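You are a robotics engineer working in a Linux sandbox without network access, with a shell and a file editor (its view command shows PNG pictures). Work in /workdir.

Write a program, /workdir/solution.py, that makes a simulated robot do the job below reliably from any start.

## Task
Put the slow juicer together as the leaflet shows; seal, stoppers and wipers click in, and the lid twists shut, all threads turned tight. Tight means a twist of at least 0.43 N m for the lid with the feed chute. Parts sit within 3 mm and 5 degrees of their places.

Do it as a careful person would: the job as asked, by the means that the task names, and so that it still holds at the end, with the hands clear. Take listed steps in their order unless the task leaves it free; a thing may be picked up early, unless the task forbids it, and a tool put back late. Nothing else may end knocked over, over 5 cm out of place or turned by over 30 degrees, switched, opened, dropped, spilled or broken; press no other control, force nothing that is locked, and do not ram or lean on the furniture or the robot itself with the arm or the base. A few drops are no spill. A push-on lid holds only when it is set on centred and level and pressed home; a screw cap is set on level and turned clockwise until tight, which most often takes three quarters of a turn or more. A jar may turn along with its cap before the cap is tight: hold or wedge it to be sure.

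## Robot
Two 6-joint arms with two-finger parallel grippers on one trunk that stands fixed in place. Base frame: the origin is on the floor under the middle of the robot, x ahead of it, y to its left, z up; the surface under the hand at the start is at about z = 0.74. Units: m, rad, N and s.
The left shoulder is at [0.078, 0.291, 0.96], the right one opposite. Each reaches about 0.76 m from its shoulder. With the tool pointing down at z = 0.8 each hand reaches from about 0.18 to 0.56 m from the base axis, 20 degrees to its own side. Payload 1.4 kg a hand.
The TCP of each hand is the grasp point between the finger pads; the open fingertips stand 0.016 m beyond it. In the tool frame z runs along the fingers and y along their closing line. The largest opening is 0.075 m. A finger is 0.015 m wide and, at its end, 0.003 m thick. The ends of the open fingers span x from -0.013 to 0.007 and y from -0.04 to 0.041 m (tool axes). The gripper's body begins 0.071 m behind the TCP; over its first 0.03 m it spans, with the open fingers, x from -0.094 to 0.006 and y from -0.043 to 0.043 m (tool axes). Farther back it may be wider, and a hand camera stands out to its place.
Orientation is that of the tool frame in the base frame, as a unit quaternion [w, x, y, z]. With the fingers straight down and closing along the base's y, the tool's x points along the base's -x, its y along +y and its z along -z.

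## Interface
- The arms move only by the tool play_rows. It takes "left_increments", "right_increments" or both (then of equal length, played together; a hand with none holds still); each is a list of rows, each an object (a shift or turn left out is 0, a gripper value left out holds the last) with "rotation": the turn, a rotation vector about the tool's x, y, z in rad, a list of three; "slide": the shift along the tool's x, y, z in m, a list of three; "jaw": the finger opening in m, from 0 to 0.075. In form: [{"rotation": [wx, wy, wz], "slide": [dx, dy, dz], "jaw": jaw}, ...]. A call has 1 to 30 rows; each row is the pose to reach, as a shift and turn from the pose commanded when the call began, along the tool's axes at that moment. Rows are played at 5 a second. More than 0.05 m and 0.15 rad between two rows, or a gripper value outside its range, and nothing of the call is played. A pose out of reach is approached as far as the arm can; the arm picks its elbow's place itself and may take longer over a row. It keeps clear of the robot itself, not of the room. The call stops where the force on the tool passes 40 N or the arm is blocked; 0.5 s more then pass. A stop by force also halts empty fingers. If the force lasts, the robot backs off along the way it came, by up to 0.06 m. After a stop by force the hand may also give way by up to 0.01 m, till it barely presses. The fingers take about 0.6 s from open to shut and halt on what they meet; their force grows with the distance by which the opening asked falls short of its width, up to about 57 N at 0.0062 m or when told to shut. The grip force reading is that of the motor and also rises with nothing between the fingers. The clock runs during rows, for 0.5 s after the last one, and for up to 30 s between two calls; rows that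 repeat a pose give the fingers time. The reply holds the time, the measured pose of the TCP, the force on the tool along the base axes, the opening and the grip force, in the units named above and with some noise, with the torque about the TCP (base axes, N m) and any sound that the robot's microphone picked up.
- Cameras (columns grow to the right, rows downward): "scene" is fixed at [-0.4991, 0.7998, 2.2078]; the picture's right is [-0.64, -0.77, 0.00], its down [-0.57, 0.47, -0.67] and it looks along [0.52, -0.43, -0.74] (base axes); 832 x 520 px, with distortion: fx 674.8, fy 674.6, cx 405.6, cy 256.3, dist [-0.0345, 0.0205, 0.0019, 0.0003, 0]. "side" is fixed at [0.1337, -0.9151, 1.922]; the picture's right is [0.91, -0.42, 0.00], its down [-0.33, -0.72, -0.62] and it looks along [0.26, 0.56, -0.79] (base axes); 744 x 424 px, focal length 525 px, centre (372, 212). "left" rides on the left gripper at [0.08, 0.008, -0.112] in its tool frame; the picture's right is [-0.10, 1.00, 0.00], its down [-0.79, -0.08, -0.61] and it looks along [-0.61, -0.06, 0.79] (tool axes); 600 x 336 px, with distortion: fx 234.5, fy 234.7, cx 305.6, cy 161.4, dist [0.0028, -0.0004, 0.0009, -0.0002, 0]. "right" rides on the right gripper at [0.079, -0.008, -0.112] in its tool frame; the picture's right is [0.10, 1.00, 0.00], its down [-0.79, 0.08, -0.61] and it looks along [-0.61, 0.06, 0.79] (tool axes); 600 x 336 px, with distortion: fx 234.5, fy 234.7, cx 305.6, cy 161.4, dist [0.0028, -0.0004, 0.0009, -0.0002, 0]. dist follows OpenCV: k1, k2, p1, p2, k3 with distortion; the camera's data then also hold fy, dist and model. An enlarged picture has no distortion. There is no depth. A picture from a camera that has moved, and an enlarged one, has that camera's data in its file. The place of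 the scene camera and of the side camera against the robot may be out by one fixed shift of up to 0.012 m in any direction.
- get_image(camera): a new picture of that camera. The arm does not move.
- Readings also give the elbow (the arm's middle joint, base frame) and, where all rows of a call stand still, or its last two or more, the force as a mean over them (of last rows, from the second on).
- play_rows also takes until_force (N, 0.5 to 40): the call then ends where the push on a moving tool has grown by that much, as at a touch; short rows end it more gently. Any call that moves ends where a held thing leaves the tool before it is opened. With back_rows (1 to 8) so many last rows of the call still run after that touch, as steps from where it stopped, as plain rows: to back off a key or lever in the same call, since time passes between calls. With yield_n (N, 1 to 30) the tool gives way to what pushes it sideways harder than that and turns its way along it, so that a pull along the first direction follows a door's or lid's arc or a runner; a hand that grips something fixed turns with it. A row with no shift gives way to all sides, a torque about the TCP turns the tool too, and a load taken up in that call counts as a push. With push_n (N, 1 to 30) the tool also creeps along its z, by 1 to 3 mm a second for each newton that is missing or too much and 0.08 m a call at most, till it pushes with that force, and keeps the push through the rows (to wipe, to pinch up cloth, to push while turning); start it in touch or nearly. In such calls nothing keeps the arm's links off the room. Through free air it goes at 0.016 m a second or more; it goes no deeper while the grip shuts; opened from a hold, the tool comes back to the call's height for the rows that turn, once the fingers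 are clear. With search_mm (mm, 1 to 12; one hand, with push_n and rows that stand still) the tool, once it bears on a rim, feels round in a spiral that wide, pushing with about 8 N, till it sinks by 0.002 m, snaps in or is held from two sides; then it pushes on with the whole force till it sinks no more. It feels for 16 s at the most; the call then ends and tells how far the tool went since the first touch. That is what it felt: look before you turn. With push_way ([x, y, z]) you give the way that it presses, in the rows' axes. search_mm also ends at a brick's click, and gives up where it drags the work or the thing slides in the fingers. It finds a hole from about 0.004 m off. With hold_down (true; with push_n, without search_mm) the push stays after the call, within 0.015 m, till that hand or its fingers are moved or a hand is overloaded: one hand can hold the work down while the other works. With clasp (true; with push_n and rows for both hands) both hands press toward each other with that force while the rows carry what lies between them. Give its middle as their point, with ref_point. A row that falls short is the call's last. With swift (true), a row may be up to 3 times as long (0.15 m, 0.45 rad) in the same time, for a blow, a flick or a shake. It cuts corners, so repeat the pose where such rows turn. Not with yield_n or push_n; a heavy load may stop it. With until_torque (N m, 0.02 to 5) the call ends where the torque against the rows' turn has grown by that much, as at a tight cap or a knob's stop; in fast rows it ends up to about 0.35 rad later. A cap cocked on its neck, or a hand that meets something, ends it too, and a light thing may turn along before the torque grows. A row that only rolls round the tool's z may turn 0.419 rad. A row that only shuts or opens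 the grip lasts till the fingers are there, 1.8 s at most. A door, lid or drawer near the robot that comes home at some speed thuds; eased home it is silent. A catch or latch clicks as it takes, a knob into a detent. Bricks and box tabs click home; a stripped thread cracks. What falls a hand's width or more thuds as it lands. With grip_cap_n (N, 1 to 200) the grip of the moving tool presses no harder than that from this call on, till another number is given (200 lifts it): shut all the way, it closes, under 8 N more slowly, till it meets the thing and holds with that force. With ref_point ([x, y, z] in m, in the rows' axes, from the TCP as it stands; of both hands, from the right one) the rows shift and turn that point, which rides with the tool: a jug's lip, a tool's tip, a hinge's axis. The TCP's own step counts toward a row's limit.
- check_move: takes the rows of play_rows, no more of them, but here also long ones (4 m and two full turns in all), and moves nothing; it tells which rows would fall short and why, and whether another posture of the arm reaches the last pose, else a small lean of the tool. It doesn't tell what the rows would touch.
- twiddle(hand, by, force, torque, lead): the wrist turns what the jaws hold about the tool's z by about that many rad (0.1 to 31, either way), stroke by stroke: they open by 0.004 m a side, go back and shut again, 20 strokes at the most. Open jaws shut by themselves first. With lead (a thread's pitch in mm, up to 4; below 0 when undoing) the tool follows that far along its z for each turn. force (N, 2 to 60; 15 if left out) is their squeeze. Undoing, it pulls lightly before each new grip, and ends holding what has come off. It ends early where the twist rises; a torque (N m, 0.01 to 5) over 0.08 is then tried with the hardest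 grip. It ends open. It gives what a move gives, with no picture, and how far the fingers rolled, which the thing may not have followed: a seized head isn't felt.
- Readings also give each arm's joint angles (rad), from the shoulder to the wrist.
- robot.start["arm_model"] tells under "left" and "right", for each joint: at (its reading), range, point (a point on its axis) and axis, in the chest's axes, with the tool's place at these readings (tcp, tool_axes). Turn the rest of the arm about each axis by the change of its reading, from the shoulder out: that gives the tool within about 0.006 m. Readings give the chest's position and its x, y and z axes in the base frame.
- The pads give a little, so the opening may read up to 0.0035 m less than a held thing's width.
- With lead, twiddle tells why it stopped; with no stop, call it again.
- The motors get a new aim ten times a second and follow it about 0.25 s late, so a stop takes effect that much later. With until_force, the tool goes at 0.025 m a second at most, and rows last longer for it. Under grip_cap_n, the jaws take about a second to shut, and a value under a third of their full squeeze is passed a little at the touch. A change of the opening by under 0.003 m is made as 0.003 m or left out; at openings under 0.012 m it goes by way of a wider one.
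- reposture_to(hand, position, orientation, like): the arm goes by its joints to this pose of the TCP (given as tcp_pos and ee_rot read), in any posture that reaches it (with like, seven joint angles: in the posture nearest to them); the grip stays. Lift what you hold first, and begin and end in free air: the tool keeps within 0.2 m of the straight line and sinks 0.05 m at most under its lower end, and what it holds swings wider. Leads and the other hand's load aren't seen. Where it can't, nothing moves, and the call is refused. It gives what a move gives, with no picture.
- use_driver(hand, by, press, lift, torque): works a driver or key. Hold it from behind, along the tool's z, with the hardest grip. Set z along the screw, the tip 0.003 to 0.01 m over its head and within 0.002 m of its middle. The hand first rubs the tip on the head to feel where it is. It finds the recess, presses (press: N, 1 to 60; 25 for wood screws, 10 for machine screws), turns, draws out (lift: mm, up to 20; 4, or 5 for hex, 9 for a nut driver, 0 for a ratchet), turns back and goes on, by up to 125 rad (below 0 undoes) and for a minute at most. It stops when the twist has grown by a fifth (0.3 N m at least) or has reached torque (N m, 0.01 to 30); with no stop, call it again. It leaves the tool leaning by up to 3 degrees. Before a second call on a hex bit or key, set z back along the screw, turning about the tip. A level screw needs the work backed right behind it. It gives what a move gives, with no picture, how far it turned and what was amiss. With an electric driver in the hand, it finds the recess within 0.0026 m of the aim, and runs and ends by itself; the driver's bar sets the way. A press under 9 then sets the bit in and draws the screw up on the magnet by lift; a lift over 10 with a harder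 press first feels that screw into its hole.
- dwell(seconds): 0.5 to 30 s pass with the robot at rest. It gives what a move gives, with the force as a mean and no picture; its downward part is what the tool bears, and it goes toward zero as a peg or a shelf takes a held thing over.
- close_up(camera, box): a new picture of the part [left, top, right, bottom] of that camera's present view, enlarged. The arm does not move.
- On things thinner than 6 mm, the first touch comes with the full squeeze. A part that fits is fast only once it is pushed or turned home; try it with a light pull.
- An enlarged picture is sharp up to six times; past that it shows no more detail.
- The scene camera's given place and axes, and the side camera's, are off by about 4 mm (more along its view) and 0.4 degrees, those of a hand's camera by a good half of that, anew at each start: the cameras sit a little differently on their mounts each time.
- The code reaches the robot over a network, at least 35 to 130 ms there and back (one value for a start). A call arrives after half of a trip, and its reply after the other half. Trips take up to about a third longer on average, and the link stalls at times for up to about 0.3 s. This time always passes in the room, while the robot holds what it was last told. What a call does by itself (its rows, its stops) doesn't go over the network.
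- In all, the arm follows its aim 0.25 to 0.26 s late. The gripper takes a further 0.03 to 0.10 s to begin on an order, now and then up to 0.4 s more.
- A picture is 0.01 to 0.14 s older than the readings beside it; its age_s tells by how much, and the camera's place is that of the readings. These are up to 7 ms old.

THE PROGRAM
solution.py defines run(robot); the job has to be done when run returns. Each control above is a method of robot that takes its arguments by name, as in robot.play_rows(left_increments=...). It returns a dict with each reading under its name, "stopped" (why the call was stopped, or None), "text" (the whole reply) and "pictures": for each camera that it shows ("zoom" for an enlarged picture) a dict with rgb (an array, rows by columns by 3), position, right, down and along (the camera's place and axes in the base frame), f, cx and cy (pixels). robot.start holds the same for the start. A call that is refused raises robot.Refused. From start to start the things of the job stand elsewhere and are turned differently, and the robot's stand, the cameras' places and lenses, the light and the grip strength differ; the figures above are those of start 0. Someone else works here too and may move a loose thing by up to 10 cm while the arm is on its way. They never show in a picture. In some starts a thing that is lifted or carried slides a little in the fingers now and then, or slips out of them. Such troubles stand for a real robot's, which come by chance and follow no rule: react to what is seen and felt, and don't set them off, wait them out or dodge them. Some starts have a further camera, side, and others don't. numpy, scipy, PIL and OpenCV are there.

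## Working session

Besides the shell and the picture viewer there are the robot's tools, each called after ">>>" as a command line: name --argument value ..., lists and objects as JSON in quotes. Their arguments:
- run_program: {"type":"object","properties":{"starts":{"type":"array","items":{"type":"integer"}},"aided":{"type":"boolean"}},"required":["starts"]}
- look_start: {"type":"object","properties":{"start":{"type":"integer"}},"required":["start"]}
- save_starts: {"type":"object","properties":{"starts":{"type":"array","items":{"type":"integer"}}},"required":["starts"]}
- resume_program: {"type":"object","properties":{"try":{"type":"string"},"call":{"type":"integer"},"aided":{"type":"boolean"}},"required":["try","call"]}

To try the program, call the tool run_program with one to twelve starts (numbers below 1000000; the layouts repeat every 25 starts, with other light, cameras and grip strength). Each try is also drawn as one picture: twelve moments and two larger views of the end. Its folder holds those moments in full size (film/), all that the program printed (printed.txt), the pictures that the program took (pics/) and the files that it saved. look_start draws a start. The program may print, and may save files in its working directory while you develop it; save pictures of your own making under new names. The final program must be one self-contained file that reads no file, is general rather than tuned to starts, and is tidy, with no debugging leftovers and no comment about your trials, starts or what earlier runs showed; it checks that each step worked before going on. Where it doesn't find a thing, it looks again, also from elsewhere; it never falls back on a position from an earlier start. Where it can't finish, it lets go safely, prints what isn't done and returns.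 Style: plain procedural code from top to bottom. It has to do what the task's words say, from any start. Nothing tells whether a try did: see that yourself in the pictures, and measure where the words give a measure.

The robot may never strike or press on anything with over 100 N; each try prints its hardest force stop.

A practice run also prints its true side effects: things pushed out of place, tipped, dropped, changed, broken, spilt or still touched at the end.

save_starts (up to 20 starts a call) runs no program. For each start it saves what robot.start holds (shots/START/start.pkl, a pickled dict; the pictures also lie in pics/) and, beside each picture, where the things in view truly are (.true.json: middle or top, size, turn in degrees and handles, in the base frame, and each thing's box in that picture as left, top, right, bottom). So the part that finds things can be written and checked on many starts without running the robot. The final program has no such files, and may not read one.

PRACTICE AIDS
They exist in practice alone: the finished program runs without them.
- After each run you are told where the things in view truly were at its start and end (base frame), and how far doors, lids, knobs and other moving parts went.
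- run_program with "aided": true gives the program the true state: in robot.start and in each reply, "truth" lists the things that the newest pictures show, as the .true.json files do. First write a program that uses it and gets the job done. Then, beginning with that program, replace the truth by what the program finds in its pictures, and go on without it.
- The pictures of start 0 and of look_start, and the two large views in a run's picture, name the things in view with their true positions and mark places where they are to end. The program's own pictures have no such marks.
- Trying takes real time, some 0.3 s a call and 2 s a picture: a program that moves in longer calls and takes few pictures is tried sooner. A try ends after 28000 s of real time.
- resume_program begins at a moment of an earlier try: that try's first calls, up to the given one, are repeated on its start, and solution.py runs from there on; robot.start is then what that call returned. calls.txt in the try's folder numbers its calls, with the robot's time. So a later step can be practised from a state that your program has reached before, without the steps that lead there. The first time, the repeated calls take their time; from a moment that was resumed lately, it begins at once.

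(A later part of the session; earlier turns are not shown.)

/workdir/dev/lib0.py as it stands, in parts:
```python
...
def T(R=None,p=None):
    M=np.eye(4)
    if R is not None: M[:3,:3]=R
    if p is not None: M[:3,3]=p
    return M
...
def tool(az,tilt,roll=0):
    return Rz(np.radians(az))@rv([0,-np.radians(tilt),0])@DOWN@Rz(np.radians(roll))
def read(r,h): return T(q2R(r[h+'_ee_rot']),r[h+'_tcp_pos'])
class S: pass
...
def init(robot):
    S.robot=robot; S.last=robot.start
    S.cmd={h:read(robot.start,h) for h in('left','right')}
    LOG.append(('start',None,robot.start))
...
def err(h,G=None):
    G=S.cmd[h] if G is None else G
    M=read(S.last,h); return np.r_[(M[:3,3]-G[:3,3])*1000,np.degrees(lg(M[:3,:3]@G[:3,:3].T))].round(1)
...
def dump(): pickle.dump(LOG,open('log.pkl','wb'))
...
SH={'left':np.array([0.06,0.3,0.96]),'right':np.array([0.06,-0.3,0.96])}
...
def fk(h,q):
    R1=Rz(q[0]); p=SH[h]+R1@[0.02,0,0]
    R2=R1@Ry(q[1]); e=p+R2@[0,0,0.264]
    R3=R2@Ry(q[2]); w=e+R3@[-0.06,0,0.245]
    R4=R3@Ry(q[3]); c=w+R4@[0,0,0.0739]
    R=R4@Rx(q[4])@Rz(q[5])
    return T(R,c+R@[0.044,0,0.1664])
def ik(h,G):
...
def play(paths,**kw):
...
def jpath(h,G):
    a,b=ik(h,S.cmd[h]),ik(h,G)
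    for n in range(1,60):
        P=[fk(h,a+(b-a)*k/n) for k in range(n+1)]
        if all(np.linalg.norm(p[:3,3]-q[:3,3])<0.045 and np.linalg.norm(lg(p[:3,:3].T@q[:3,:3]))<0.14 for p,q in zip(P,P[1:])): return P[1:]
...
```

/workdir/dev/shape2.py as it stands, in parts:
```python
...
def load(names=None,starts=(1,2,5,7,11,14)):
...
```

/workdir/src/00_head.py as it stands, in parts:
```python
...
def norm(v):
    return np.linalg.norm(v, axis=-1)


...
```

>>> run_program --starts '[13]' --aided true

```text
start 13: the program ran to its end; ended at 129 s after 68 calls; force stops 0; side effects: juicer base is still touched; picture: runs/013_start13/film.png
truly, at the start (base frame, m): juicer motor base middle [0.434, -0.029, 0.827], turned 6.0 degrees; juice beaker middle [0.354, -0.236, 0.795], turned 90.0 degrees; foam sieve middle [0.315, -0.394, 0.762], turned -92.0 degrees; pulp cup middle [0.421, -0.383, 0.8], turned -92.0 degrees; cleaning brush middle [0.253, -0.304, 0.765], turned -2.0 degrees; juicing drum middle [0.559, 0.32, 0.786], turned -93.0 degrees; wiper frame middle [0.403, 0.414, 0.77], turned -93.0 degrees; steel strainer middle [0.391, 0.206, 0.777], turned 179.0 degrees; auger middle [0.436, -0.489, 0.773], turned -92.0 degrees; feed funnel middle [0.582, -0.467, 0.766], turned -60.0 degrees; food pusher middle [0.3, -0.514, 0.797], turned 75.0 degrees; shaft seal middle [0.238, 0.481, 0.757], turned -160.0 degrees; juice stopper middle [0.287, 0.39, 0.761], turned -93.0 degrees; pulp stopper middle [0.295, 0.322, 0.761], turned -114.0 degrees; silicone wiper middle [0.272, 0.276, 0.775], turned -93.0 degrees; silicone wiper middle [0.269, 0.221, 0.775], turned -93.0 degrees
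truly, at the end (base frame, m): juicer motor base middle [0.434, -0.028, 0.827], turned 6.0 degrees; juice beaker middle [0.354, -0.236, 0.795], turned 90.0 degrees; foam sieve middle [0.315, -0.394, 0.762], turned -92.0 degrees; pulp cup middle [0.421, -0.383, 0.8], turned -92.0 degrees; cleaning brush middle [0.253, -0.304, 0.765], turned -2.0 degrees; juicing drum middle [0.559, 0.32, 0.786], turned -93.0 degrees; wiper frame middle [0.403, 0.414, 0.77], turned -93.0 degrees; steel strainer middle [0.391, 0.206, 0.777], turned 179.0 degrees; auger middle [0.436, -0.489, 0.773], turned -92.0 degrees; feed funnel middle [0.582, -0.467, 0.766], turned -60.0 degrees; food pusher middle [0.3, -0.514, 0.797], turned 75.0 degrees; shaft seal middle [0.238, 0.481, 0.757], turned -160.0 degrees; juice stopper middle [0.287, 0.39, 0.761], turned -93.0 degrees; pulp stopper middle [0.295, 0.322, 0.761], turned -114.0 degrees; silicone wiper middle [0.272, 0.276, 0.775], turned -93.0 degrees; silicone wiper middle [0.269, 0.221, 0.775], turned -93.0 degrees
STOP stopped in row 13 (left hand): the force on the tool changed by as much as was asked; the commanded pose now lies on the row's line, as far along as the tool got
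STOP stopped in row 13 (left hand): the force on the tool changed by as much as was asked; the commanded pose now lies on the row's line, as far along as the tool got
STOP stopped in row 3 (left hand): the force on the tool changed by as much as was asked; the commanded pose now lies on the row's line, as far along as the tool got
STOP stopped in row 3 (left hand): the force on the tool changed by as much as was asked; the commanded pose now lies on the row's line, as far along as the tool got
```

```bash
cd /workdir && cat > /tmp/a.py <<'EOF'
exec(open('/workdir/dev/lib0.py').read())
np.set_printoptions(precision=2,suppress=True,linewidth=200,floatmode='fixed',sign=' ')
o=pickle.load(open('runs/013_start13/out.pkl','rb')); prev=None
for tag,d,t in o:
    s=f'{tag:7s}{t:6.1f}'
    for h in(['left','right'] if tag in('d1','d2','d3','step') else ['left']):
        Q,q,tg,F,M=d[h]; s+=f' {np.degrees(Q-q)}'
        if tag not in('d1','d2','d3','step'): s+=f' p{fk(h,q)[:3,3]*1000} q{np.degrees(q)} F{F}'
    print(s)
EOF
python /tmp/a.py; grep -v -E "^(right|left_(tcp|ee|joint|elbow|open|grip|mom)|chest|left joints)" runs/013_start13/txt.txt
```

```text
arrive    1.8 [-0.07 -0.44  0.24 -0.19  0.60  0.44] p[ 331.30  131.30  998.80] q[-31.31  -2.59 103.61  54.61   3.03   7.39] F[-0.9, 1.2, 0.3]
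dwell     3.0 [-0.03 -0.42  0.21 -0.17  0.56  0.22] p[ 331.20  131.20  998.70] q[-31.34  -2.60 103.65  54.58   3.07   7.61] F[2.4, -0.3, 0.6]
dwell     4.3 [-0.03 -0.43  0.21 -0.18  0.54  0.11] p[ 331.20  131.20  998.70] q[-31.35  -2.59 103.64  54.59   3.09   7.71] F[2.3, 0.3, 0.9]
dwell     5.5 [-0.01 -0.44  0.23 -0.18  0.55  0.13] p[ 331.20  131.10  998.70] q[-31.36  -2.58 103.63  54.59   3.09   7.70] F[0.7, -0.6, 0.7]
step      6.5 [ 0.15  0.08  0.01  0.29  0.42  0.39] [ 0.18 -0.07  0.04  0.04 -0.03 -0.02]
step      7.5 [ 0.33  0.43 -0.11  0.29  0.49  0.31] [ 0.19  0.26  0.36 -0.04  0.18  0.10]
step      8.4 [ 0.31  0.38  0.25  0.25  0.28  0.16] [ 0.39  0.36  0.56  0.01  0.52  0.40]
step      9.4 [ 0.46  0.58  0.02  0.46  0.66  0.45] [ 0.33  0.34  0.39  0.15  0.47  0.25]
step     10.4 [ 0.13  0.47  0.12  0.53  0.15  0.32] [ 0.34  0.22  0.34 -0.14  0.30  0.16]
step     11.4 [ 0.25  0.49  0.17  0.43  0.30  0.09] [ 0.38  0.52  0.18  0.30  0.58  0.44]
step     12.3 [ 0.42  0.42  0.35  0.40  0.72  0.55] [ 0.10  0.55  0.03  0.39  0.16  0.23]
step     13.3 [ 0.16  0.42  0.37  0.31  0.08  0.05] [ 0.24  0.45  0.25  0.44  0.28  0.23]
step     14.3 [ 0.31  0.32  0.30  0.33  0.45  0.32] [ 0.38  0.29  0.42  0.25  0.43  0.48]
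step     15.2 [ 0.08  0.02 -0.05 -0.03  0.12  0.06] [ 0.20  0.03 -0.05  0.07  0.15 -0.08]
step     16.2 [-0.07 -0.39 -0.26 -0.24 -0.17 -0.35] [-0.04 -0.46 -0.19 -0.22 -0.08 -0.33]
step     17.1 [-0.10 -0.55 -0.28 -0.38 -0.26 -0.01] [-0.14 -0.47 -0.51 -0.28 -0.14 -0.30]
step     18.1 [-0.15 -0.41 -0.35 -0.31 -0.47 -0.21] [-0.02 -0.54 -0.48 -0.41 -0.14 -0.46]
step     19.1 [-0.28 -0.52 -0.48 -0.42 -0.48 -0.14] [-0.15 -0.46 -0.44 -0.22 -0.23 -0.43]
step     20.0 [-0.35 -0.62 -0.35 -0.44 -0.57 -0.29] [-0.03 -0.30 -0.53 -0.34 -0.03 -0.14]
step     21.0 [-0.21 -0.65 -0.15 -0.51 -0.40 -0.02] [-0.15 -0.42 -0.55 -0.26 -0.20 -0.49]
step     21.9 [-0.18 -0.72 -0.09 -0.48 -0.44 -0.19] [-0.05 -0.33 -0.34 -0.39 -0.14 -0.27]
step     22.9 [-0.13 -0.56 -0.15 -0.37 -0.22  0.09] [-0.18 -0.52 -0.24 -0.41 -0.34 -0.28]
step     23.8 [ 0.14 -0.21  0.15 -0.08  0.09  0.47] [ 0.05 -0.15  0.14 -0.11 -0.02  0.07]
step     24.8 [ 0.18  0.21  0.20  0.04  0.06  0.24] [ 0.30  0.22  0.21  0.18  0.32  0.08]
step     25.8 [ 0.22  0.36  0.53  0.01  0.24  0.59] [ 0.30  0.56  0.25  0.43  0.33  0.49]
step     26.7 [ 0.32  0.21  0.37 -0.08  0.38  0.27] [ 0.15  0.57  0.23  0.38  0.08  0.03]
step     27.7 [ 0.45  0.25  0.66  0.16  0.71  0.54] [ 0.40  0.34  0.19  0.28  0.49  0.33]
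step     28.6 [ 0.20  0.30  0.24  0.09  0.23  0.18] [ 0.33  0.49  0.11  0.34  0.32  0.29]
step     29.6 [ 0.36  0.58  0.30  0.34  0.47  0.49] [ 0.25  0.47  0.24  0.29  0.26 -0.00]
step     30.5 [ 0.14  0.46  0.24  0.19  0.05  0.14] [ 0.34  0.40  0.13  0.15  0.31  0.33]
step     31.5 [ 0.34  0.14  0.26 -0.00  0.37  0.34] [ 0.25  0.77  0.01  0.64  0.23  0.05]
d1       34.9 [-0.00 -0.17  0.00 -0.21 -0.03  0.01] [ 0.02 -0.23  0.10 -0.24  0.02 -0.02]
d1       38.2 [-0.16 -0.04 -0.13  0.02 -0.22  0.05] [ 0.14 -0.02 -0.06 -0.04  0.28  0.17]
d1       41.6 [ 0.05 -0.05 -0.03 -0.08  0.01  0.05] [ 0.02 -0.01 -0.13 -0.03  0.08  0.02]
d1       44.9 [-0.01 -0.16 -0.04 -0.04 -0.02 -0.07] [-0.07  0.13 -0.20  0.05  0.05 -0.12]
d2       48.3 [-0.06 -0.39  0.18 -0.11 -0.21  0.00] [ 0.05  0.23 -0.24  0.07  0.05 -0.17]
d2       51.7 [ 0.01 -0.10 -0.12  0.25 -0.06  0.26] [ 0.00 -0.00 -0.07 -0.08  0.13 -0.17]
d2       55.0 [ 0.08 -0.15 -0.03  0.00 -0.10  0.05] [-0.08 -0.02 -0.12 -0.01  0.04  0.03]
d2       58.4 [-0.03 -0.35  0.16 -0.18 -0.28  0.02] [ 0.09 -0.11 -0.01  0.01  0.12 -0.02]
d3       62.1 [ 0.07 -0.18 -0.14  0.04  0.08  0.24] [-0.07  0.01 -0.10 -0.01 -0.03 -0.15]
d3       65.9 [-0.03 -0.14  0.07 -0.03 -0.16  0.08] [-0.03 -0.01 -0.01 -0.18 -0.00 -0.02]
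d3       69.7 [ 0.01  0.08 -0.27  0.06 -0.04  0.02] [ 0.07 -0.01 -0.16  0.08  0.18 -0.14]
d3       73.5 [ 0.03 -0.00 -0.20  0.13  0.09  0.22] [-0.01 -0.05  0.01 -0.08  0.13  0.01]
touch    81.8 [ 0.00  0.00  0.00  0.00  0.00  0.00] p[411.10  -7.40 906.80] q[-41.20  26.39  91.24  31.78   0.03   0.06] F[1.4, -1.3, 0.5]
push     82.9 [-0.00  0.34  0.79 -1.06 -0.12 -0.01] p[411.00  -7.70 906.40] q[-41.19  26.38  91.36  31.59   0.15   0.07] F[2.2, -1.5, 4.4]
push     84.1 [-0.00  0.68  1.61 -2.22 -0.12 -0.01] p[411.00  -7.70 906.00] q[-41.19  26.40  91.43  31.51   0.15   0.07] F[2.7, -1.6, 5.4]
push     85.3 [-0.01  1.55  1.41 -2.28 -0.14 -0.05] p[410.90  -7.60 905.60] q[-41.18  25.91  92.46  30.34   0.18   0.11] F[0.0, 0.5, 8.5]
push     86.4 [-0.04  1.99  2.08 -3.27 -0.09  0.01] p[411.30  -7.50 905.30] q[-41.16  25.89  92.61  30.10   0.13   0.05] F[0.6, 0.1, 11.4]
push     87.6 [-0.02  2.64  2.36 -3.93 -0.14 -0.10] p[411.00  -7.60 904.90] q[-41.18  25.68  93.11  29.55   0.18   0.16] F[-1.1, 1.7, 12.6]
push     88.7 [ 0.04  3.48  2.26 -4.17 -0.04  0.00] p[410.70  -7.70 904.40] q[-41.24  25.30  93.96  28.58   0.08   0.06] F[-1.7, 3.0, 15.1]
push     89.9 [-0.01  4.17  2.50 -4.89  0.03  0.03] p[410.90  -7.00 904.00] q[-41.18  25.10  94.43  28.09   0.00   0.03] F[-4.9, 4.5, 16.5]
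up       90.8 [-0.10 -0.40 -0.42 -0.33 -0.07 -0.11] p[407.00  -4.30 944.00] q[-41.24  25.33  83.65  42.18   0.07   0.11] F[-1.9, 2.2, -2.1]
touch    93.9 [ 0.00  0.00  0.00  0.00  0.00  0.00] p[408.40  -6.40 906.50] q[-41.30  26.29  91.25  32.46   0.09   0.01] F[-3.2, 1.7, -0.8]
pushn8   96.9 [ 0.07  0.26 -0.85  1.20  0.11 -0.04] p[408.80  -7.10 905.40] q[-41.37  26.03  92.10  31.26  -0.02   0.05] F[-0.1, 0.1, 7.8]
dw       97.9 [ 0.07  0.23 -0.85  1.23  0.10 -0.05] p[408.90  -7.10 905.20] q[-41.36  26.06  92.10  31.22  -0.01   0.06] F[0.9, -0.5, 10.2]
lift     99.1 [ 0.07  0.54  3.22 -4.81  0.13  0.00] p[406.00  -4.50 922.30] q[-41.36  25.75  88.03  37.26  -0.04   0.01] F[-2.3, 2.1, -1.1]
repost   99.9 [-0.10 -0.49 -0.98  0.67 -0.03 -0.01] p[408.20  -5.30 941.50] q[-41.24  25.42  84.20  41.18   0.03   0.01] F[-1.1, 0.9, -2.4]
touch   101.3 [ 0.00  0.00  0.00  0.00  0.00  0.00] p[409.10  -6.30 938.70] q[-41.25  25.55  84.73  40.24   0.06   0.03] F[-2.6, 1.5, -0.7]
pushn20 104.2 [ 0.04 -0.19 -8.34 10.69  0.06  0.03] p[410.80  -8.00 904.60] q[-41.29  25.74  93.08  29.54  -0.01  -0.00] F[-0.8, 2.0, 13.3]
dw      105.3 [-0.04 -0.19 -8.56 11.02  0.09  0.06] p[411.40  -7.60 903.90] q[-41.21  25.74  93.29  29.22  -0.04  -0.03] F[-2.6, 2.3, 19.3]
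lift    106.5 [-0.06 -0.22 -6.81  7.41 -0.03 -0.09] p[407.20  -4.00 908.30] q[-41.19  25.77  91.54  32.82   0.08   0.13] F[-4.9, 4.2, 0.3]
repost  107.3 [-0.01 -0.77 -0.07 -0.31 -0.02 -0.03] p[407.70  -5.80 943.20] q[-41.33  25.69  83.30  42.16   0.02   0.03] F[-2.8, 1.6, -3.5]
touch   108.5 [ 0.00  0.00  0.00  0.00  0.00  0.00] p[408.70  -6.10 940.90] q[-41.27  25.62  84.04  41.11   0.04   0.12] F[-1.4, 1.3, -1.6]
search  128.3 [  0.38   3.44 -15.75  19.44   0.68  -0.65] p[410.00  -8.10 906.00] q[-41.66  22.19  99.79  21.67  -0.63   0.77] F[0.5, -0.5, 11.0]
lift    129.4 [  0.44   3.71 -12.86  11.75   0.68   0.26] p[ 398.10    0.90  912.00] q[-41.72  21.92  96.90  29.36  -0.63  -0.15] F[-1.0, 1.1, -1.1]
t: 81.8
left_ft_force: [1.4, -1.3, 0.5]
stopped in row 13 (left hand): the force on the tool changed by as much as was asked; the commanded pose now lies on the row's line, as far along as the tool got

t: 93.9
left_ft_force: [-3.2, 1.7, -0.8]
stopped in row 13 (left hand): the force on the tool changed by as much as was asked; the commanded pose now lies on the row's line, as far along as the tool got

t: 96.9
left_ft_force: [-0.1, 0.1, 7.8]
left_mean force: [1.21, -0.79, 7.32]
left_still pressing with: 8

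t: 99.1
left_ft_force: [-2.3, 2.1, -1.1]
left_mean force: [-2.21, 2.63, -1.67]

t: 99.9
left_ft_force: [-1.1, 0.9, -2.4]

t: 101.3
left_ft_force: [-2.6, 1.5, -0.7]
stopped in row 3 (left hand): the force on the tool changed by as much as was asked; the commanded pose now lies on the row's line, as far along as the tool got

t: 104.2
left_ft_force: [-0.8, 2.0, 13.3]
left_mean force: [0.29, -0.03, 6.73]
left_still pressing with: 20

t: 106.5
left_ft_force: [-4.9, 4.2, 0.3]
left_mean force: [-5.3, 4.45, -0.84]

t: 107.3
left_ft_force: [-2.8, 1.6, -3.5]

t: 108.5
left_ft_force: [-1.4, 1.3, -1.6]
stopped in row 3 (left hand): the force on the tool changed by as much as was asked; the commanded pose now lies on the row's line, as far along as the tool got

t: 128.3
left_ft_force: [0.5, -0.5, 11.0]
left_mean force: [-1.3, 1.31, 8.72]
the left tool went since the first touch: [0.0002, -0.0006, -0.0002]

t: 129.4
left_ft_force: [-1.0, 1.1, -1.1]
left_mean force: [-1.78, 1.61, -1.55]
```

```bash
cd /workdir
cat > dev/e3.py <<'EOF'
def run(robot):
    init(robot); out=[]
    def cmd(ways): return play({h:[fk(h,q) for q in w] for h,w in ways.items()})
    D=np.radians(1); rng=np.random.default_rng(int(robot.start['left_tcp_pos'][0]*1e4))
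    B=np.array([.4,.9,-.9,.6,.4,.5])*D; B2=np.array([.5,.7,-.7,.7,.7,.7])*D
    alt=lambda a: [(-1)**i*x for i,x in enumerate(a)]
    modes={'none':[0*B],'d1':[a*B for a in alt(np.linspace(2,0.17,12))],'e8':[a*B2 for a in alt(np.linspace(2.2,0.6,8))],'e6':[a*B2 for a in alt(np.linspace(2.0,0.7,6))],
      'e4':[a*B2 for a in alt(np.linspace(2.0,0.8,4))],'f8':[a*B2 for a in alt(np.linspace(1.5,0.5,8))],'g12':[a*B2 for a in alt(np.linspace(1.6,0.5,12))],
      'c8':[a*B2 for a in alt(np.linspace(1.3,1.0,8))],'p8':[a*np.abs(B2)*[1,1,1,-1,-1,1] for a in alt(np.linspace(1.8,0.5,8))]}
    P={h:jpath(h,T(tool(-s*40,25),[0.33,s*0.13,1.02])) for h,s in(('left',1),('right',-1))}
    play(P); q0={h:ik(h,S.cmd[h]) for h in SH}
    for k in range(7):
        for mode,pat in modes.items():
            tg={h:q0[h]+rng.uniform(-1,1,6)*1.0*D for h in SH}
            cmd({h:[tg[h]+a for a in pat]+[tg[h]] for h in SH})
            out+=[(mode,h,np.degrees(ik(h,read(S.last,h))-tg[h]),err(h)) for h in SH]
    pickle.dump(out,open('out.pkl','wb'))
EOF
cat dev/lib0.py dev/e3.py > solution.py
```

```text
(no output)
```

>>> run_program --starts '[13,14]' --aided true

```text
start 13: the program ran to its end; ended at 144 s after 64 calls; force stops 0; side effects: none; picture: runs/014_start13/film.png
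truly, at the start (base frame, m): juicer motor base middle [0.434, -0.029, 0.827], turned 6.0 degrees; juice beaker middle [0.354, -0.236, 0.795], turned 90.0 degrees; foam sieve middle [0.315, -0.394, 0.762], turned -92.0 degrees; pulp cup middle [0.421, -0.383, 0.8], turned -92.0 degrees; cleaning brush middle [0.253, -0.304, 0.765], turned -2.0 degrees; juicing drum middle [0.559, 0.32, 0.786], turned -93.0 degrees; wiper frame middle [0.403, 0.414, 0.77], turned -93.0 degrees; steel strainer middle [0.391, 0.206, 0.777], turned 179.0 degrees; auger middle [0.436, -0.489, 0.773], turned -92.0 degrees; feed funnel middle [0.582, -0.467, 0.766], turned -60.0 degrees; food pusher middle [0.3, -0.514, 0.797], turned 75.0 degrees; shaft seal middle [0.238, 0.481, 0.757], turned -160.0 degrees; juice stopper middle [0.287, 0.39, 0.761], turned -93.0 degrees; pulp stopper middle [0.295, 0.322, 0.761], turned -114.0 degrees; silicone wiper middle [0.272, 0.276, 0.775], turned -93.0 degrees; silicone wiper middle [0.269, 0.221, 0.775], turned -93.0 degrees
truly, at the end (base frame, m): juicer motor base middle [0.434, -0.029, 0.827], turned 6.0 degrees; juice beaker middle [0.354, -0.236, 0.795], turned 90.0 degrees; foam sieve middle [0.315, -0.394, 0.762], turned -92.0 degrees; pulp cup middle [0.421, -0.383, 0.8], turned -92.0 degrees; cleaning brush middle [0.253, -0.304, 0.765], turned -2.0 degrees; juicing drum middle [0.559, 0.32, 0.786], turned -93.0 degrees; wiper frame middle [0.403, 0.414, 0.77], turned -93.0 degrees; steel strainer middle [0.391, 0.206, 0.777], turned 179.0 degrees; auger middle [0.436, -0.489, 0.773], turned -92.0 degrees; feed funnel middle [0.582, -0.467, 0.766], turned -60.0 degrees; food pusher middle [0.3, -0.514, 0.797], turned 75.0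 degrees; shaft seal middle [0.238, 0.481, 0.757], turned -160.0 degrees; juice stopper middle [0.287, 0.39, 0.761], turned -93.0 degrees; pulp stopper middle [0.295, 0.322, 0.761], turned -114.0 degrees; silicone wiper middle [0.272, 0.276, 0.775], turned -93.0 degrees; silicone wiper middle [0.269, 0.221, 0.775], turned -93.0 degrees

start 14: the program ran to its end; ended at 146 s after 64 calls; force stops 0; side effects: none; picture: runs/014_start14/film.png
truly, at the start (base frame, m): juicer motor base middle [0.602, 0.037, 0.827], turned -2.0 degrees; juice beaker middle [0.553, -0.245, 0.795], turned -89.0 degrees; foam sieve middle [0.455, -0.371, 0.762], turned -89.0 degrees; pulp cup middle [0.56, -0.355, 0.8], turned -89.0 degrees; cleaning brush middle [0.387, -0.284, 0.765], turned 1.0 degrees; juicing drum middle [0.707, 0.319, 0.786], turned -91.0 degrees; wiper frame middle [0.514, 0.488, 0.77], turned 106.0 degrees; steel strainer middle [0.511, 0.224, 0.777], turned -170.0 degrees; auger middle [0.389, -0.47, 0.773], turned 13.0 degrees; feed funnel middle [0.769, -0.427, 0.764], turned -100.0 degrees; food pusher middle [0.551, -0.461, 0.797], turned 113.0 degrees; shaft seal middle [0.394, 0.485, 0.757], turned -101.0 degrees; juice stopper middle [0.402, 0.39, 0.761], turned 160.0 degrees; pulp stopper middle [0.453, 0.366, 0.761], turned -112.0 degrees; silicone wiper middle [0.422, 0.267, 0.775], turned -91.0 degrees; silicone wiper middle [0.421, 0.212, 0.775], turned -91.0 degrees
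truly, at the end (base frame, m): juicer motor base middle [0.602, 0.037, 0.827], turned -2.0 degrees; juice beaker middle [0.553, -0.245, 0.795], turned -89.0 degrees; foam sieve middle [0.455, -0.371, 0.762], turned -89.0 degrees; pulp cup middle [0.56, -0.355, 0.8], turned -89.0 degrees; cleaning brush middle [0.387, -0.284, 0.765], turned 1.0 degrees; juicing drum middle [0.707, 0.319, 0.786], turned -91.0 degrees; wiper frame middle [0.514, 0.488, 0.77], turned 106.0 degrees; steel strainer middle [0.511, 0.224, 0.777], turned -170.0 degrees; auger middle [0.389, -0.47, 0.773], turned 13.0 degrees; feed funnel middle [0.769, -0.427, 0.764], turned -100.0 degrees; food pusher middle [0.551, -0.461, 0.797], turned 113.0 degrees; shaft seal middle [0.394, 0.485, 0.757], turned -101.0 degrees; juice stopper middle [0.402, 0.39, 0.761], turned 160.0 degrees; pulp stopper middle [0.453, 0.366, 0.761], turned -112.0 degrees; silicone wiper middle [0.422, 0.267, 0.775], turned -91.0 degrees; silicone wiper middle [0.421, 0.212, 0.775], turned -91.0 degrees
```

```bash
cd /workdir && cat > /tmp/a.py <<'EOF'
import numpy as np,pickle,glob
np.set_printoptions(precision=2,suppress=True,linewidth=200,floatmode='fixed',sign=' ')
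for f in sorted(glob.glob('runs/014*/out.pkl')):
    o=pickle.load(open(f,'rb'))
    for m in dict.fromkeys(x[0] for x in o):
        Q=np.array([x[2] for x in o if x[0]==m]); E=np.array([x[3] for x in o if x[0]==m])
        print(f'{m:5s}',np.sqrt((Q**2).mean(0)),'mean',E[:,:3].mean(0),'rms',np.sqrt((E[:,:3]**2).mean(0)),np.sort(np.linalg.norm(E[:,:2],axis=1))[[3,7,10,13]])
EOF
python /tmp/a.py
```

```text
none  [ 0.25  0.44  0.40  0.27  0.33  0.27] mean [-0.11  0.10 -1.25] rms [ 1.48  1.30  3.51] [ 1.08  1.72  1.91  3.31]
d1    [ 0.09  0.08  0.18  0.11  0.11  0.15] mean [-0.59 -0.11 -0.71] rms [ 0.79  0.45  0.85] [ 0.45  0.76  1.00  1.81]
e8    [ 0.11  0.09  0.17  0.16  0.12  0.24] mean [-0.39 -0.46 -0.71] rms [ 0.71  0.62  0.81] [ 0.60  0.92  1.20  1.49]
e6    [ 0.11  0.14  0.18  0.14  0.18  0.17] mean [-0.34 -0.29 -0.46] rms [ 0.65  0.47  0.70] [ 0.41  0.63  0.94  1.48]
e4    [ 0.06  0.12  0.21  0.18  0.08  0.16] mean [-0.28 -0.20 -0.76] rms [ 0.72  0.46  0.89] [ 0.32  0.70  1.03  1.60]
f8    [ 0.13  0.12  0.19  0.10  0.19  0.16] mean [-0.53 -0.28 -0.76] rms [ 0.66  0.37  0.88] [ 0.42  0.61  0.70  1.53]
g12   [ 0.09  0.10  0.17  0.15  0.14  0.17] mean [-0.35 -0.04 -0.68] rms [ 0.48  0.48  0.72] [ 0.50  0.64  0.81  1.03]
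c8    [ 0.12  0.08  0.19  0.20  0.13  0.23] mean [-0.08 -0.27 -0.59] rms [ 0.48  0.55  0.72] [ 0.41  0.50  1.00  1.24]
p8    [ 0.11  0.13  0.15  0.16  0.12  0.17] mean [-0.57 -0.41 -0.54] rms [ 0.67  0.76  0.78] [ 0.50  0.89  1.30  1.91]
none  [ 0.27  0.49  0.40  0.42  0.23  0.34] mean [ 0.00 -0.86 -0.84] rms [ 2.56  1.30  2.53] [ 1.63  3.05  3.40  5.16]
d1    [ 0.09  0.15  0.19  0.16  0.15  0.18] mean [-0.20  0.01 -0.84] rms [ 0.61  0.46  0.96] [ 0.50  0.64  0.91  1.61]
e8    [ 0.09  0.17  0.27  0.24  0.11  0.13] mean [-0.04  0.14 -1.04] rms [ 0.68  0.62  1.23] [ 0.61  0.76  1.03  1.77]
e6    [ 0.15  0.13  0.31  0.25  0.14  0.14] mean [-0.20  0.23 -1.19] rms [ 0.89  0.67  1.29] [ 0.64  0.85  1.50  2.13]
e4    [ 0.14  0.18  0.27  0.30  0.14  0.15] mean [ 0.22  0.20 -1.04] rms [ 0.79  0.71  1.22] [ 0.58  1.12  1.22  1.70]
f8    [ 0.11  0.15  0.20  0.20  0.12  0.12] mean [-0.26  0.19 -0.86] rms [ 0.64  0.68  1.03] [ 0.45  0.78  0.82  2.06]
g12   [ 0.10  0.15  0.23  0.20  0.12  0.13] mean [-0.09  0.22 -0.88] rms [ 0.63  0.60  1.07] [ 0.45  0.98  1.06  1.28]
c8    [ 0.11  0.11  0.25  0.28  0.21  0.14] mean [ 0.16  0.03 -1.02] rms [ 0.58  0.48  1.15] [ 0.51  0.76  0.89  1.20]
p8    [ 0.19  0.22  0.26  0.24  0.16  0.09] mean [-0.01 -0.04 -0.99] rms [ 0.92  0.82  1.23] [ 0.60  1.00  1.70  2.16]
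```

```bash
cd /workdir; python - <<'EOF'
import pickle,json,numpy as np
for s in range(0,20):
    st=pickle.load(open(f'/workdir/shots/{s}/start.pkl','rb'))
    if s==0: print({k:(v if k!='rgb' else v.shape) for k,v in st['pictures']['scene'].items()})
    print(s,[(c,p['rgb'].shape[:2],round(p['f']),p.get('model'),np.round(p.get('dist',[0])[:2],3).tolist()) for c,p in st['pictures'].items()], st['left_tcp_pos'], st['right_tcp_pos'], st['chest position'])
EOF
```

```text
{'position': array([-0.4991,  0.7998,  2.2078]), 'right': array([-0.6364, -0.7714,  0.    ]), 'down': array([-0.5705,  0.4707, -0.6731]), 'along': array([ 0.5192, -0.4283, -0.7396]), 'f': 674.8, 'cx': 405.6, 'cy': 256.3, 'fy': 674.6, 'dist': array([-0.0345,  0.0205,  0.0019,  0.0003,  0.    ]), 'model': 'radial', 'age_s': 0.047, 'rgb': (520, 832, 3)}
0 [('scene', (520, 832), 675, 'radial', [-0.034, 0.02]), ('right', (336, 600), 234, 'radial', [0.003, -0.0]), ('left', (336, 600), 234, 'radial', [0.003, -0.0]), ('side', (424, 744), 525, None, [0])] [0.2975, 0.1514, 1.0138] [0.2686, -0.4537, 1.0115] [-0.0002, 0.0001, 0.96]
1 [('scene', (520, 832), 469, 'radial', [-0.034, 0.02]), ('right', (336, 600), 234, 'radial', [0.003, -0.0]), ('left', (336, 600), 234, 'radial', [0.003, -0.0]), ('side', (424, 744), 582, None, [0])] [0.3038, 0.1404, 1.0145] [0.2577, -0.0931, 1.0147] [-0.0001, 0.0001, 0.9599]
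2 [('scene', (520, 832), 474, 'radial', [-0.034, 0.02]), ('right', (336, 600), 234, 'radial', [0.003, -0.0]), ('left', (336, 600), 234, 'radial', [0.003, -0.0]), ('side', (424, 744), 582, None, [0])] [0.2807, 0.4353, 1.0124] [0.2401, -0.4865, 1.0123] [-0.0, -0.0001, 0.9599]
3 [('scene', (520, 832), 675, 'radial', [-0.034, 0.02]), ('right', (336, 600), 234, 'radial', [0.003, -0.0]), ('left', (336, 600), 234, 'radial', [0.003, -0.0]), ('side', (424, 744), 410, None, [0])] [0.3038, 0.1398, 1.0144] [0.2778, -0.4403, 1.0103] [0.0001, 0.0003, 0.96]
4 [('scene', (520, 832), 664, 'radial', [-0.034, 0.02]), ('right', (336, 600), 234, 'radial', [0.003, -0.0]), ('left', (336, 600), 234, 'radial', [0.003, -0.0]), ('side', (424, 744), 352, None, [0])] [0.2653, 0.0788, 1.0144] [0.2831, -0.1754, 1.0144] [-0.0, 0.0001, 0.96]
5 [('scene', (520, 832), 539, 'radial', [-0.034, 0.02]), ('right', (336, 600), 234, 'radial', [0.003, -0.0]), ('left', (336, 600), 234, 'radial', [0.003, -0.0]), ('side', (424, 744), 432, None, [0])] [0.2438, 0.4839, 1.0124] [0.2788, -0.4372, 1.0132] [-0.0001, -0.0, 0.96]
6 [('scene', (520, 832), 675, 'radial', [-0.034, 0.02]), ('right', (336, 600), 234, 'radial', [0.003, -0.0]), ('left', (336, 600), 234, 'radial', [0.003, -0.0]), ('side', (424, 744), 419, None, [0])] [0.269, 0.4576, 1.0136] [0.2581, -0.4721, 1.0121] [-0.0, -0.0, 0.9601]
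7 [('scene', (520, 832), 570, 'radial', [-0.034, 0.02]), ('right', (336, 600), 234, 'radial', [0.003, -0.0]), ('left', (336, 600), 234, 'radial', [0.003, -0.0]), ('side', (424, 744), 491, None, [0])] [0.2863, 0.1717, 1.0143] [0.281, -0.4386, 1.0113] [0.0, -0.0001, 0.9601]
8 [('scene', (520, 832), 675, 'radial', [-0.034, 0.02]), ('right', (336, 600), 234, 'radial', [0.003, -0.0]), ('left', (336, 600), 234, 'radial', [0.003, -0.0]), ('side', (424, 744), 582, None, [0])] [0.2999, 0.1484, 1.0148] [0.2807, -0.4339, 1.0121] [-0.0, -0.0001, 0.9599]
9 [('scene', (520, 832), 597, 'radial', [-0.034, 0.02]), ('right', (336, 600), 234, 'radial', [0.003, -0.0]), ('left', (336, 600), 234, 'radial', [0.003, -0.0]), ('side', (424, 744), 364, None, [0])] [0.2661, 0.4562, 1.0124] [0.259, -0.4695, 1.0125] [0.0002, -0.0001, 0.96]
10 [('scene', (520, 832), 675, 'radial', [-0.034, 0.02]), ('right', (336, 600), 234, 'radial', [0.003, -0.0]), ('left', (336, 600), 234, 'radial', [0.003, -0.0]), ('side', (424, 744), 451, None, [0])] [0.3138, 0.2432, 1.0145] [0.2677, -0.0579, 1.0145] [0.0001, -0.0, 0.9599]
11 [('scene', (520, 832), 488, 'radial', [-0.034, 0.02]), ('right', (336, 600), 234, 'radial', [0.003, -0.0]), ('left', (336, 600), 234, 'radial', [0.003, -0.0]), ('side', (424, 744), 582, None, [0])] [0.2652, 0.0705, 1.0143] [0.2455, -0.4825, 1.0151] [-0.0001, 0.0001, 0.9601]
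12 [('scene', (520, 832), 610, 'radial', [-0.034, 0.02]), ('right', (336, 600), 234, 'radial', [0.003, -0.0]), ('left', (336, 600), 234, 'radial', [0.003, -0.0]), ('side', (424, 744), 582, None, [0])] [0.3002, 0.1436, 1.0148] [0.2702, -0.4497, 1.0131] [0.0, 0.0, 0.9598]
13 [('scene', (520, 832), 564, 'radial', [-0.034, 0.02]), ('right', (336, 600), 234, 'radial', [0.003, -0.0]), ('left', (336, 600), 234, 'radial', [0.003, -0.0]), ('side', (424, 744), 402, None, [0])] [0.3044, 0.1374, 1.0153] [0.3042, -0.1353, 1.0143] [0.0, -0.0001, 0.9601]
14 [('scene', (520, 832), 437, 'radial', [-0.034, 0.02]), ('right', (336, 600), 234, 'radial', [0.003, -0.0]), ('left', (336, 600), 234, 'radial', [0.003, -0.0]), ('side', (424, 744), 582, None, [0])] [0.2466, 0.4818, 1.0128] [0.2772, -0.4427, 1.011] [0.0001, 0.0001, 0.9601]
15 [('scene', (520, 832), 472, 'radial', [-0.034, 0.02]), ('right', (336, 600), 234, 'radial', [0.003, -0.0]), ('left', (336, 600), 234, 'radial', [0.003, -0.0]), ('side', (424, 744), 470, None, [0])] [0.2863, 0.1686, 1.0134] [0.2711, -0.4506, 1.0117] [-0.0001, -0.0001, 0.9599]
16 [('scene', (520, 832), 468, 'radial', [-0.034, 0.02]), ('right', (336, 600), 234, 'radial', [0.003, -0.0]), ('left', (336, 600), 234, 'radial', [0.003, -0.0]), ('side', (424, 744), 582, None, [0])] [0.3066, 0.1342, 1.0144] [0.2555, -0.4723, 1.0123] [0.0001, -0.0001, 0.9598]
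17 [('scene', (520, 832), 675, 'radial', [-0.034, 0.02]), ('right', (336, 600), 234, 'radial', [0.003, -0.0]), ('left', (336, 600), 234, 'radial', [0.003, -0.0]), ('side', (424, 744), 582, None, [0])] [0.3036, 0.1403, 1.0144] [0.265, -0.4644, 1.0117] [-0.0, 0.0001, 0.9601]
18 [('scene', (520, 832), 675, 'radial', [-0.034, 0.02]), ('right', (336, 600), 234, 'radial', [0.003, -0.0]), ('left', (336, 600), 234, 'radial', [0.003, -0.0]), ('side', (424, 744), 545, None, [0])] [0.2973, 0.1563, 1.0145] [0.2834, -0.4342, 1.0119] [-0.0001, 0.0, 0.9599]
19 [('scene', (520, 832), 675, 'radial', [-0.034, 0.02]), ('right', (336, 600), 234, 'radial', [0.003, -0.0]), ('left', (336, 600), 234, 'radial', [0.003, -0.0]), ('side', (424, 744), 514, None, [0])] [0.3348, 0.2759, 1.0144] [0.2911, -0.4219, 1.0116] [0.0, -0.0, 0.9599]
```

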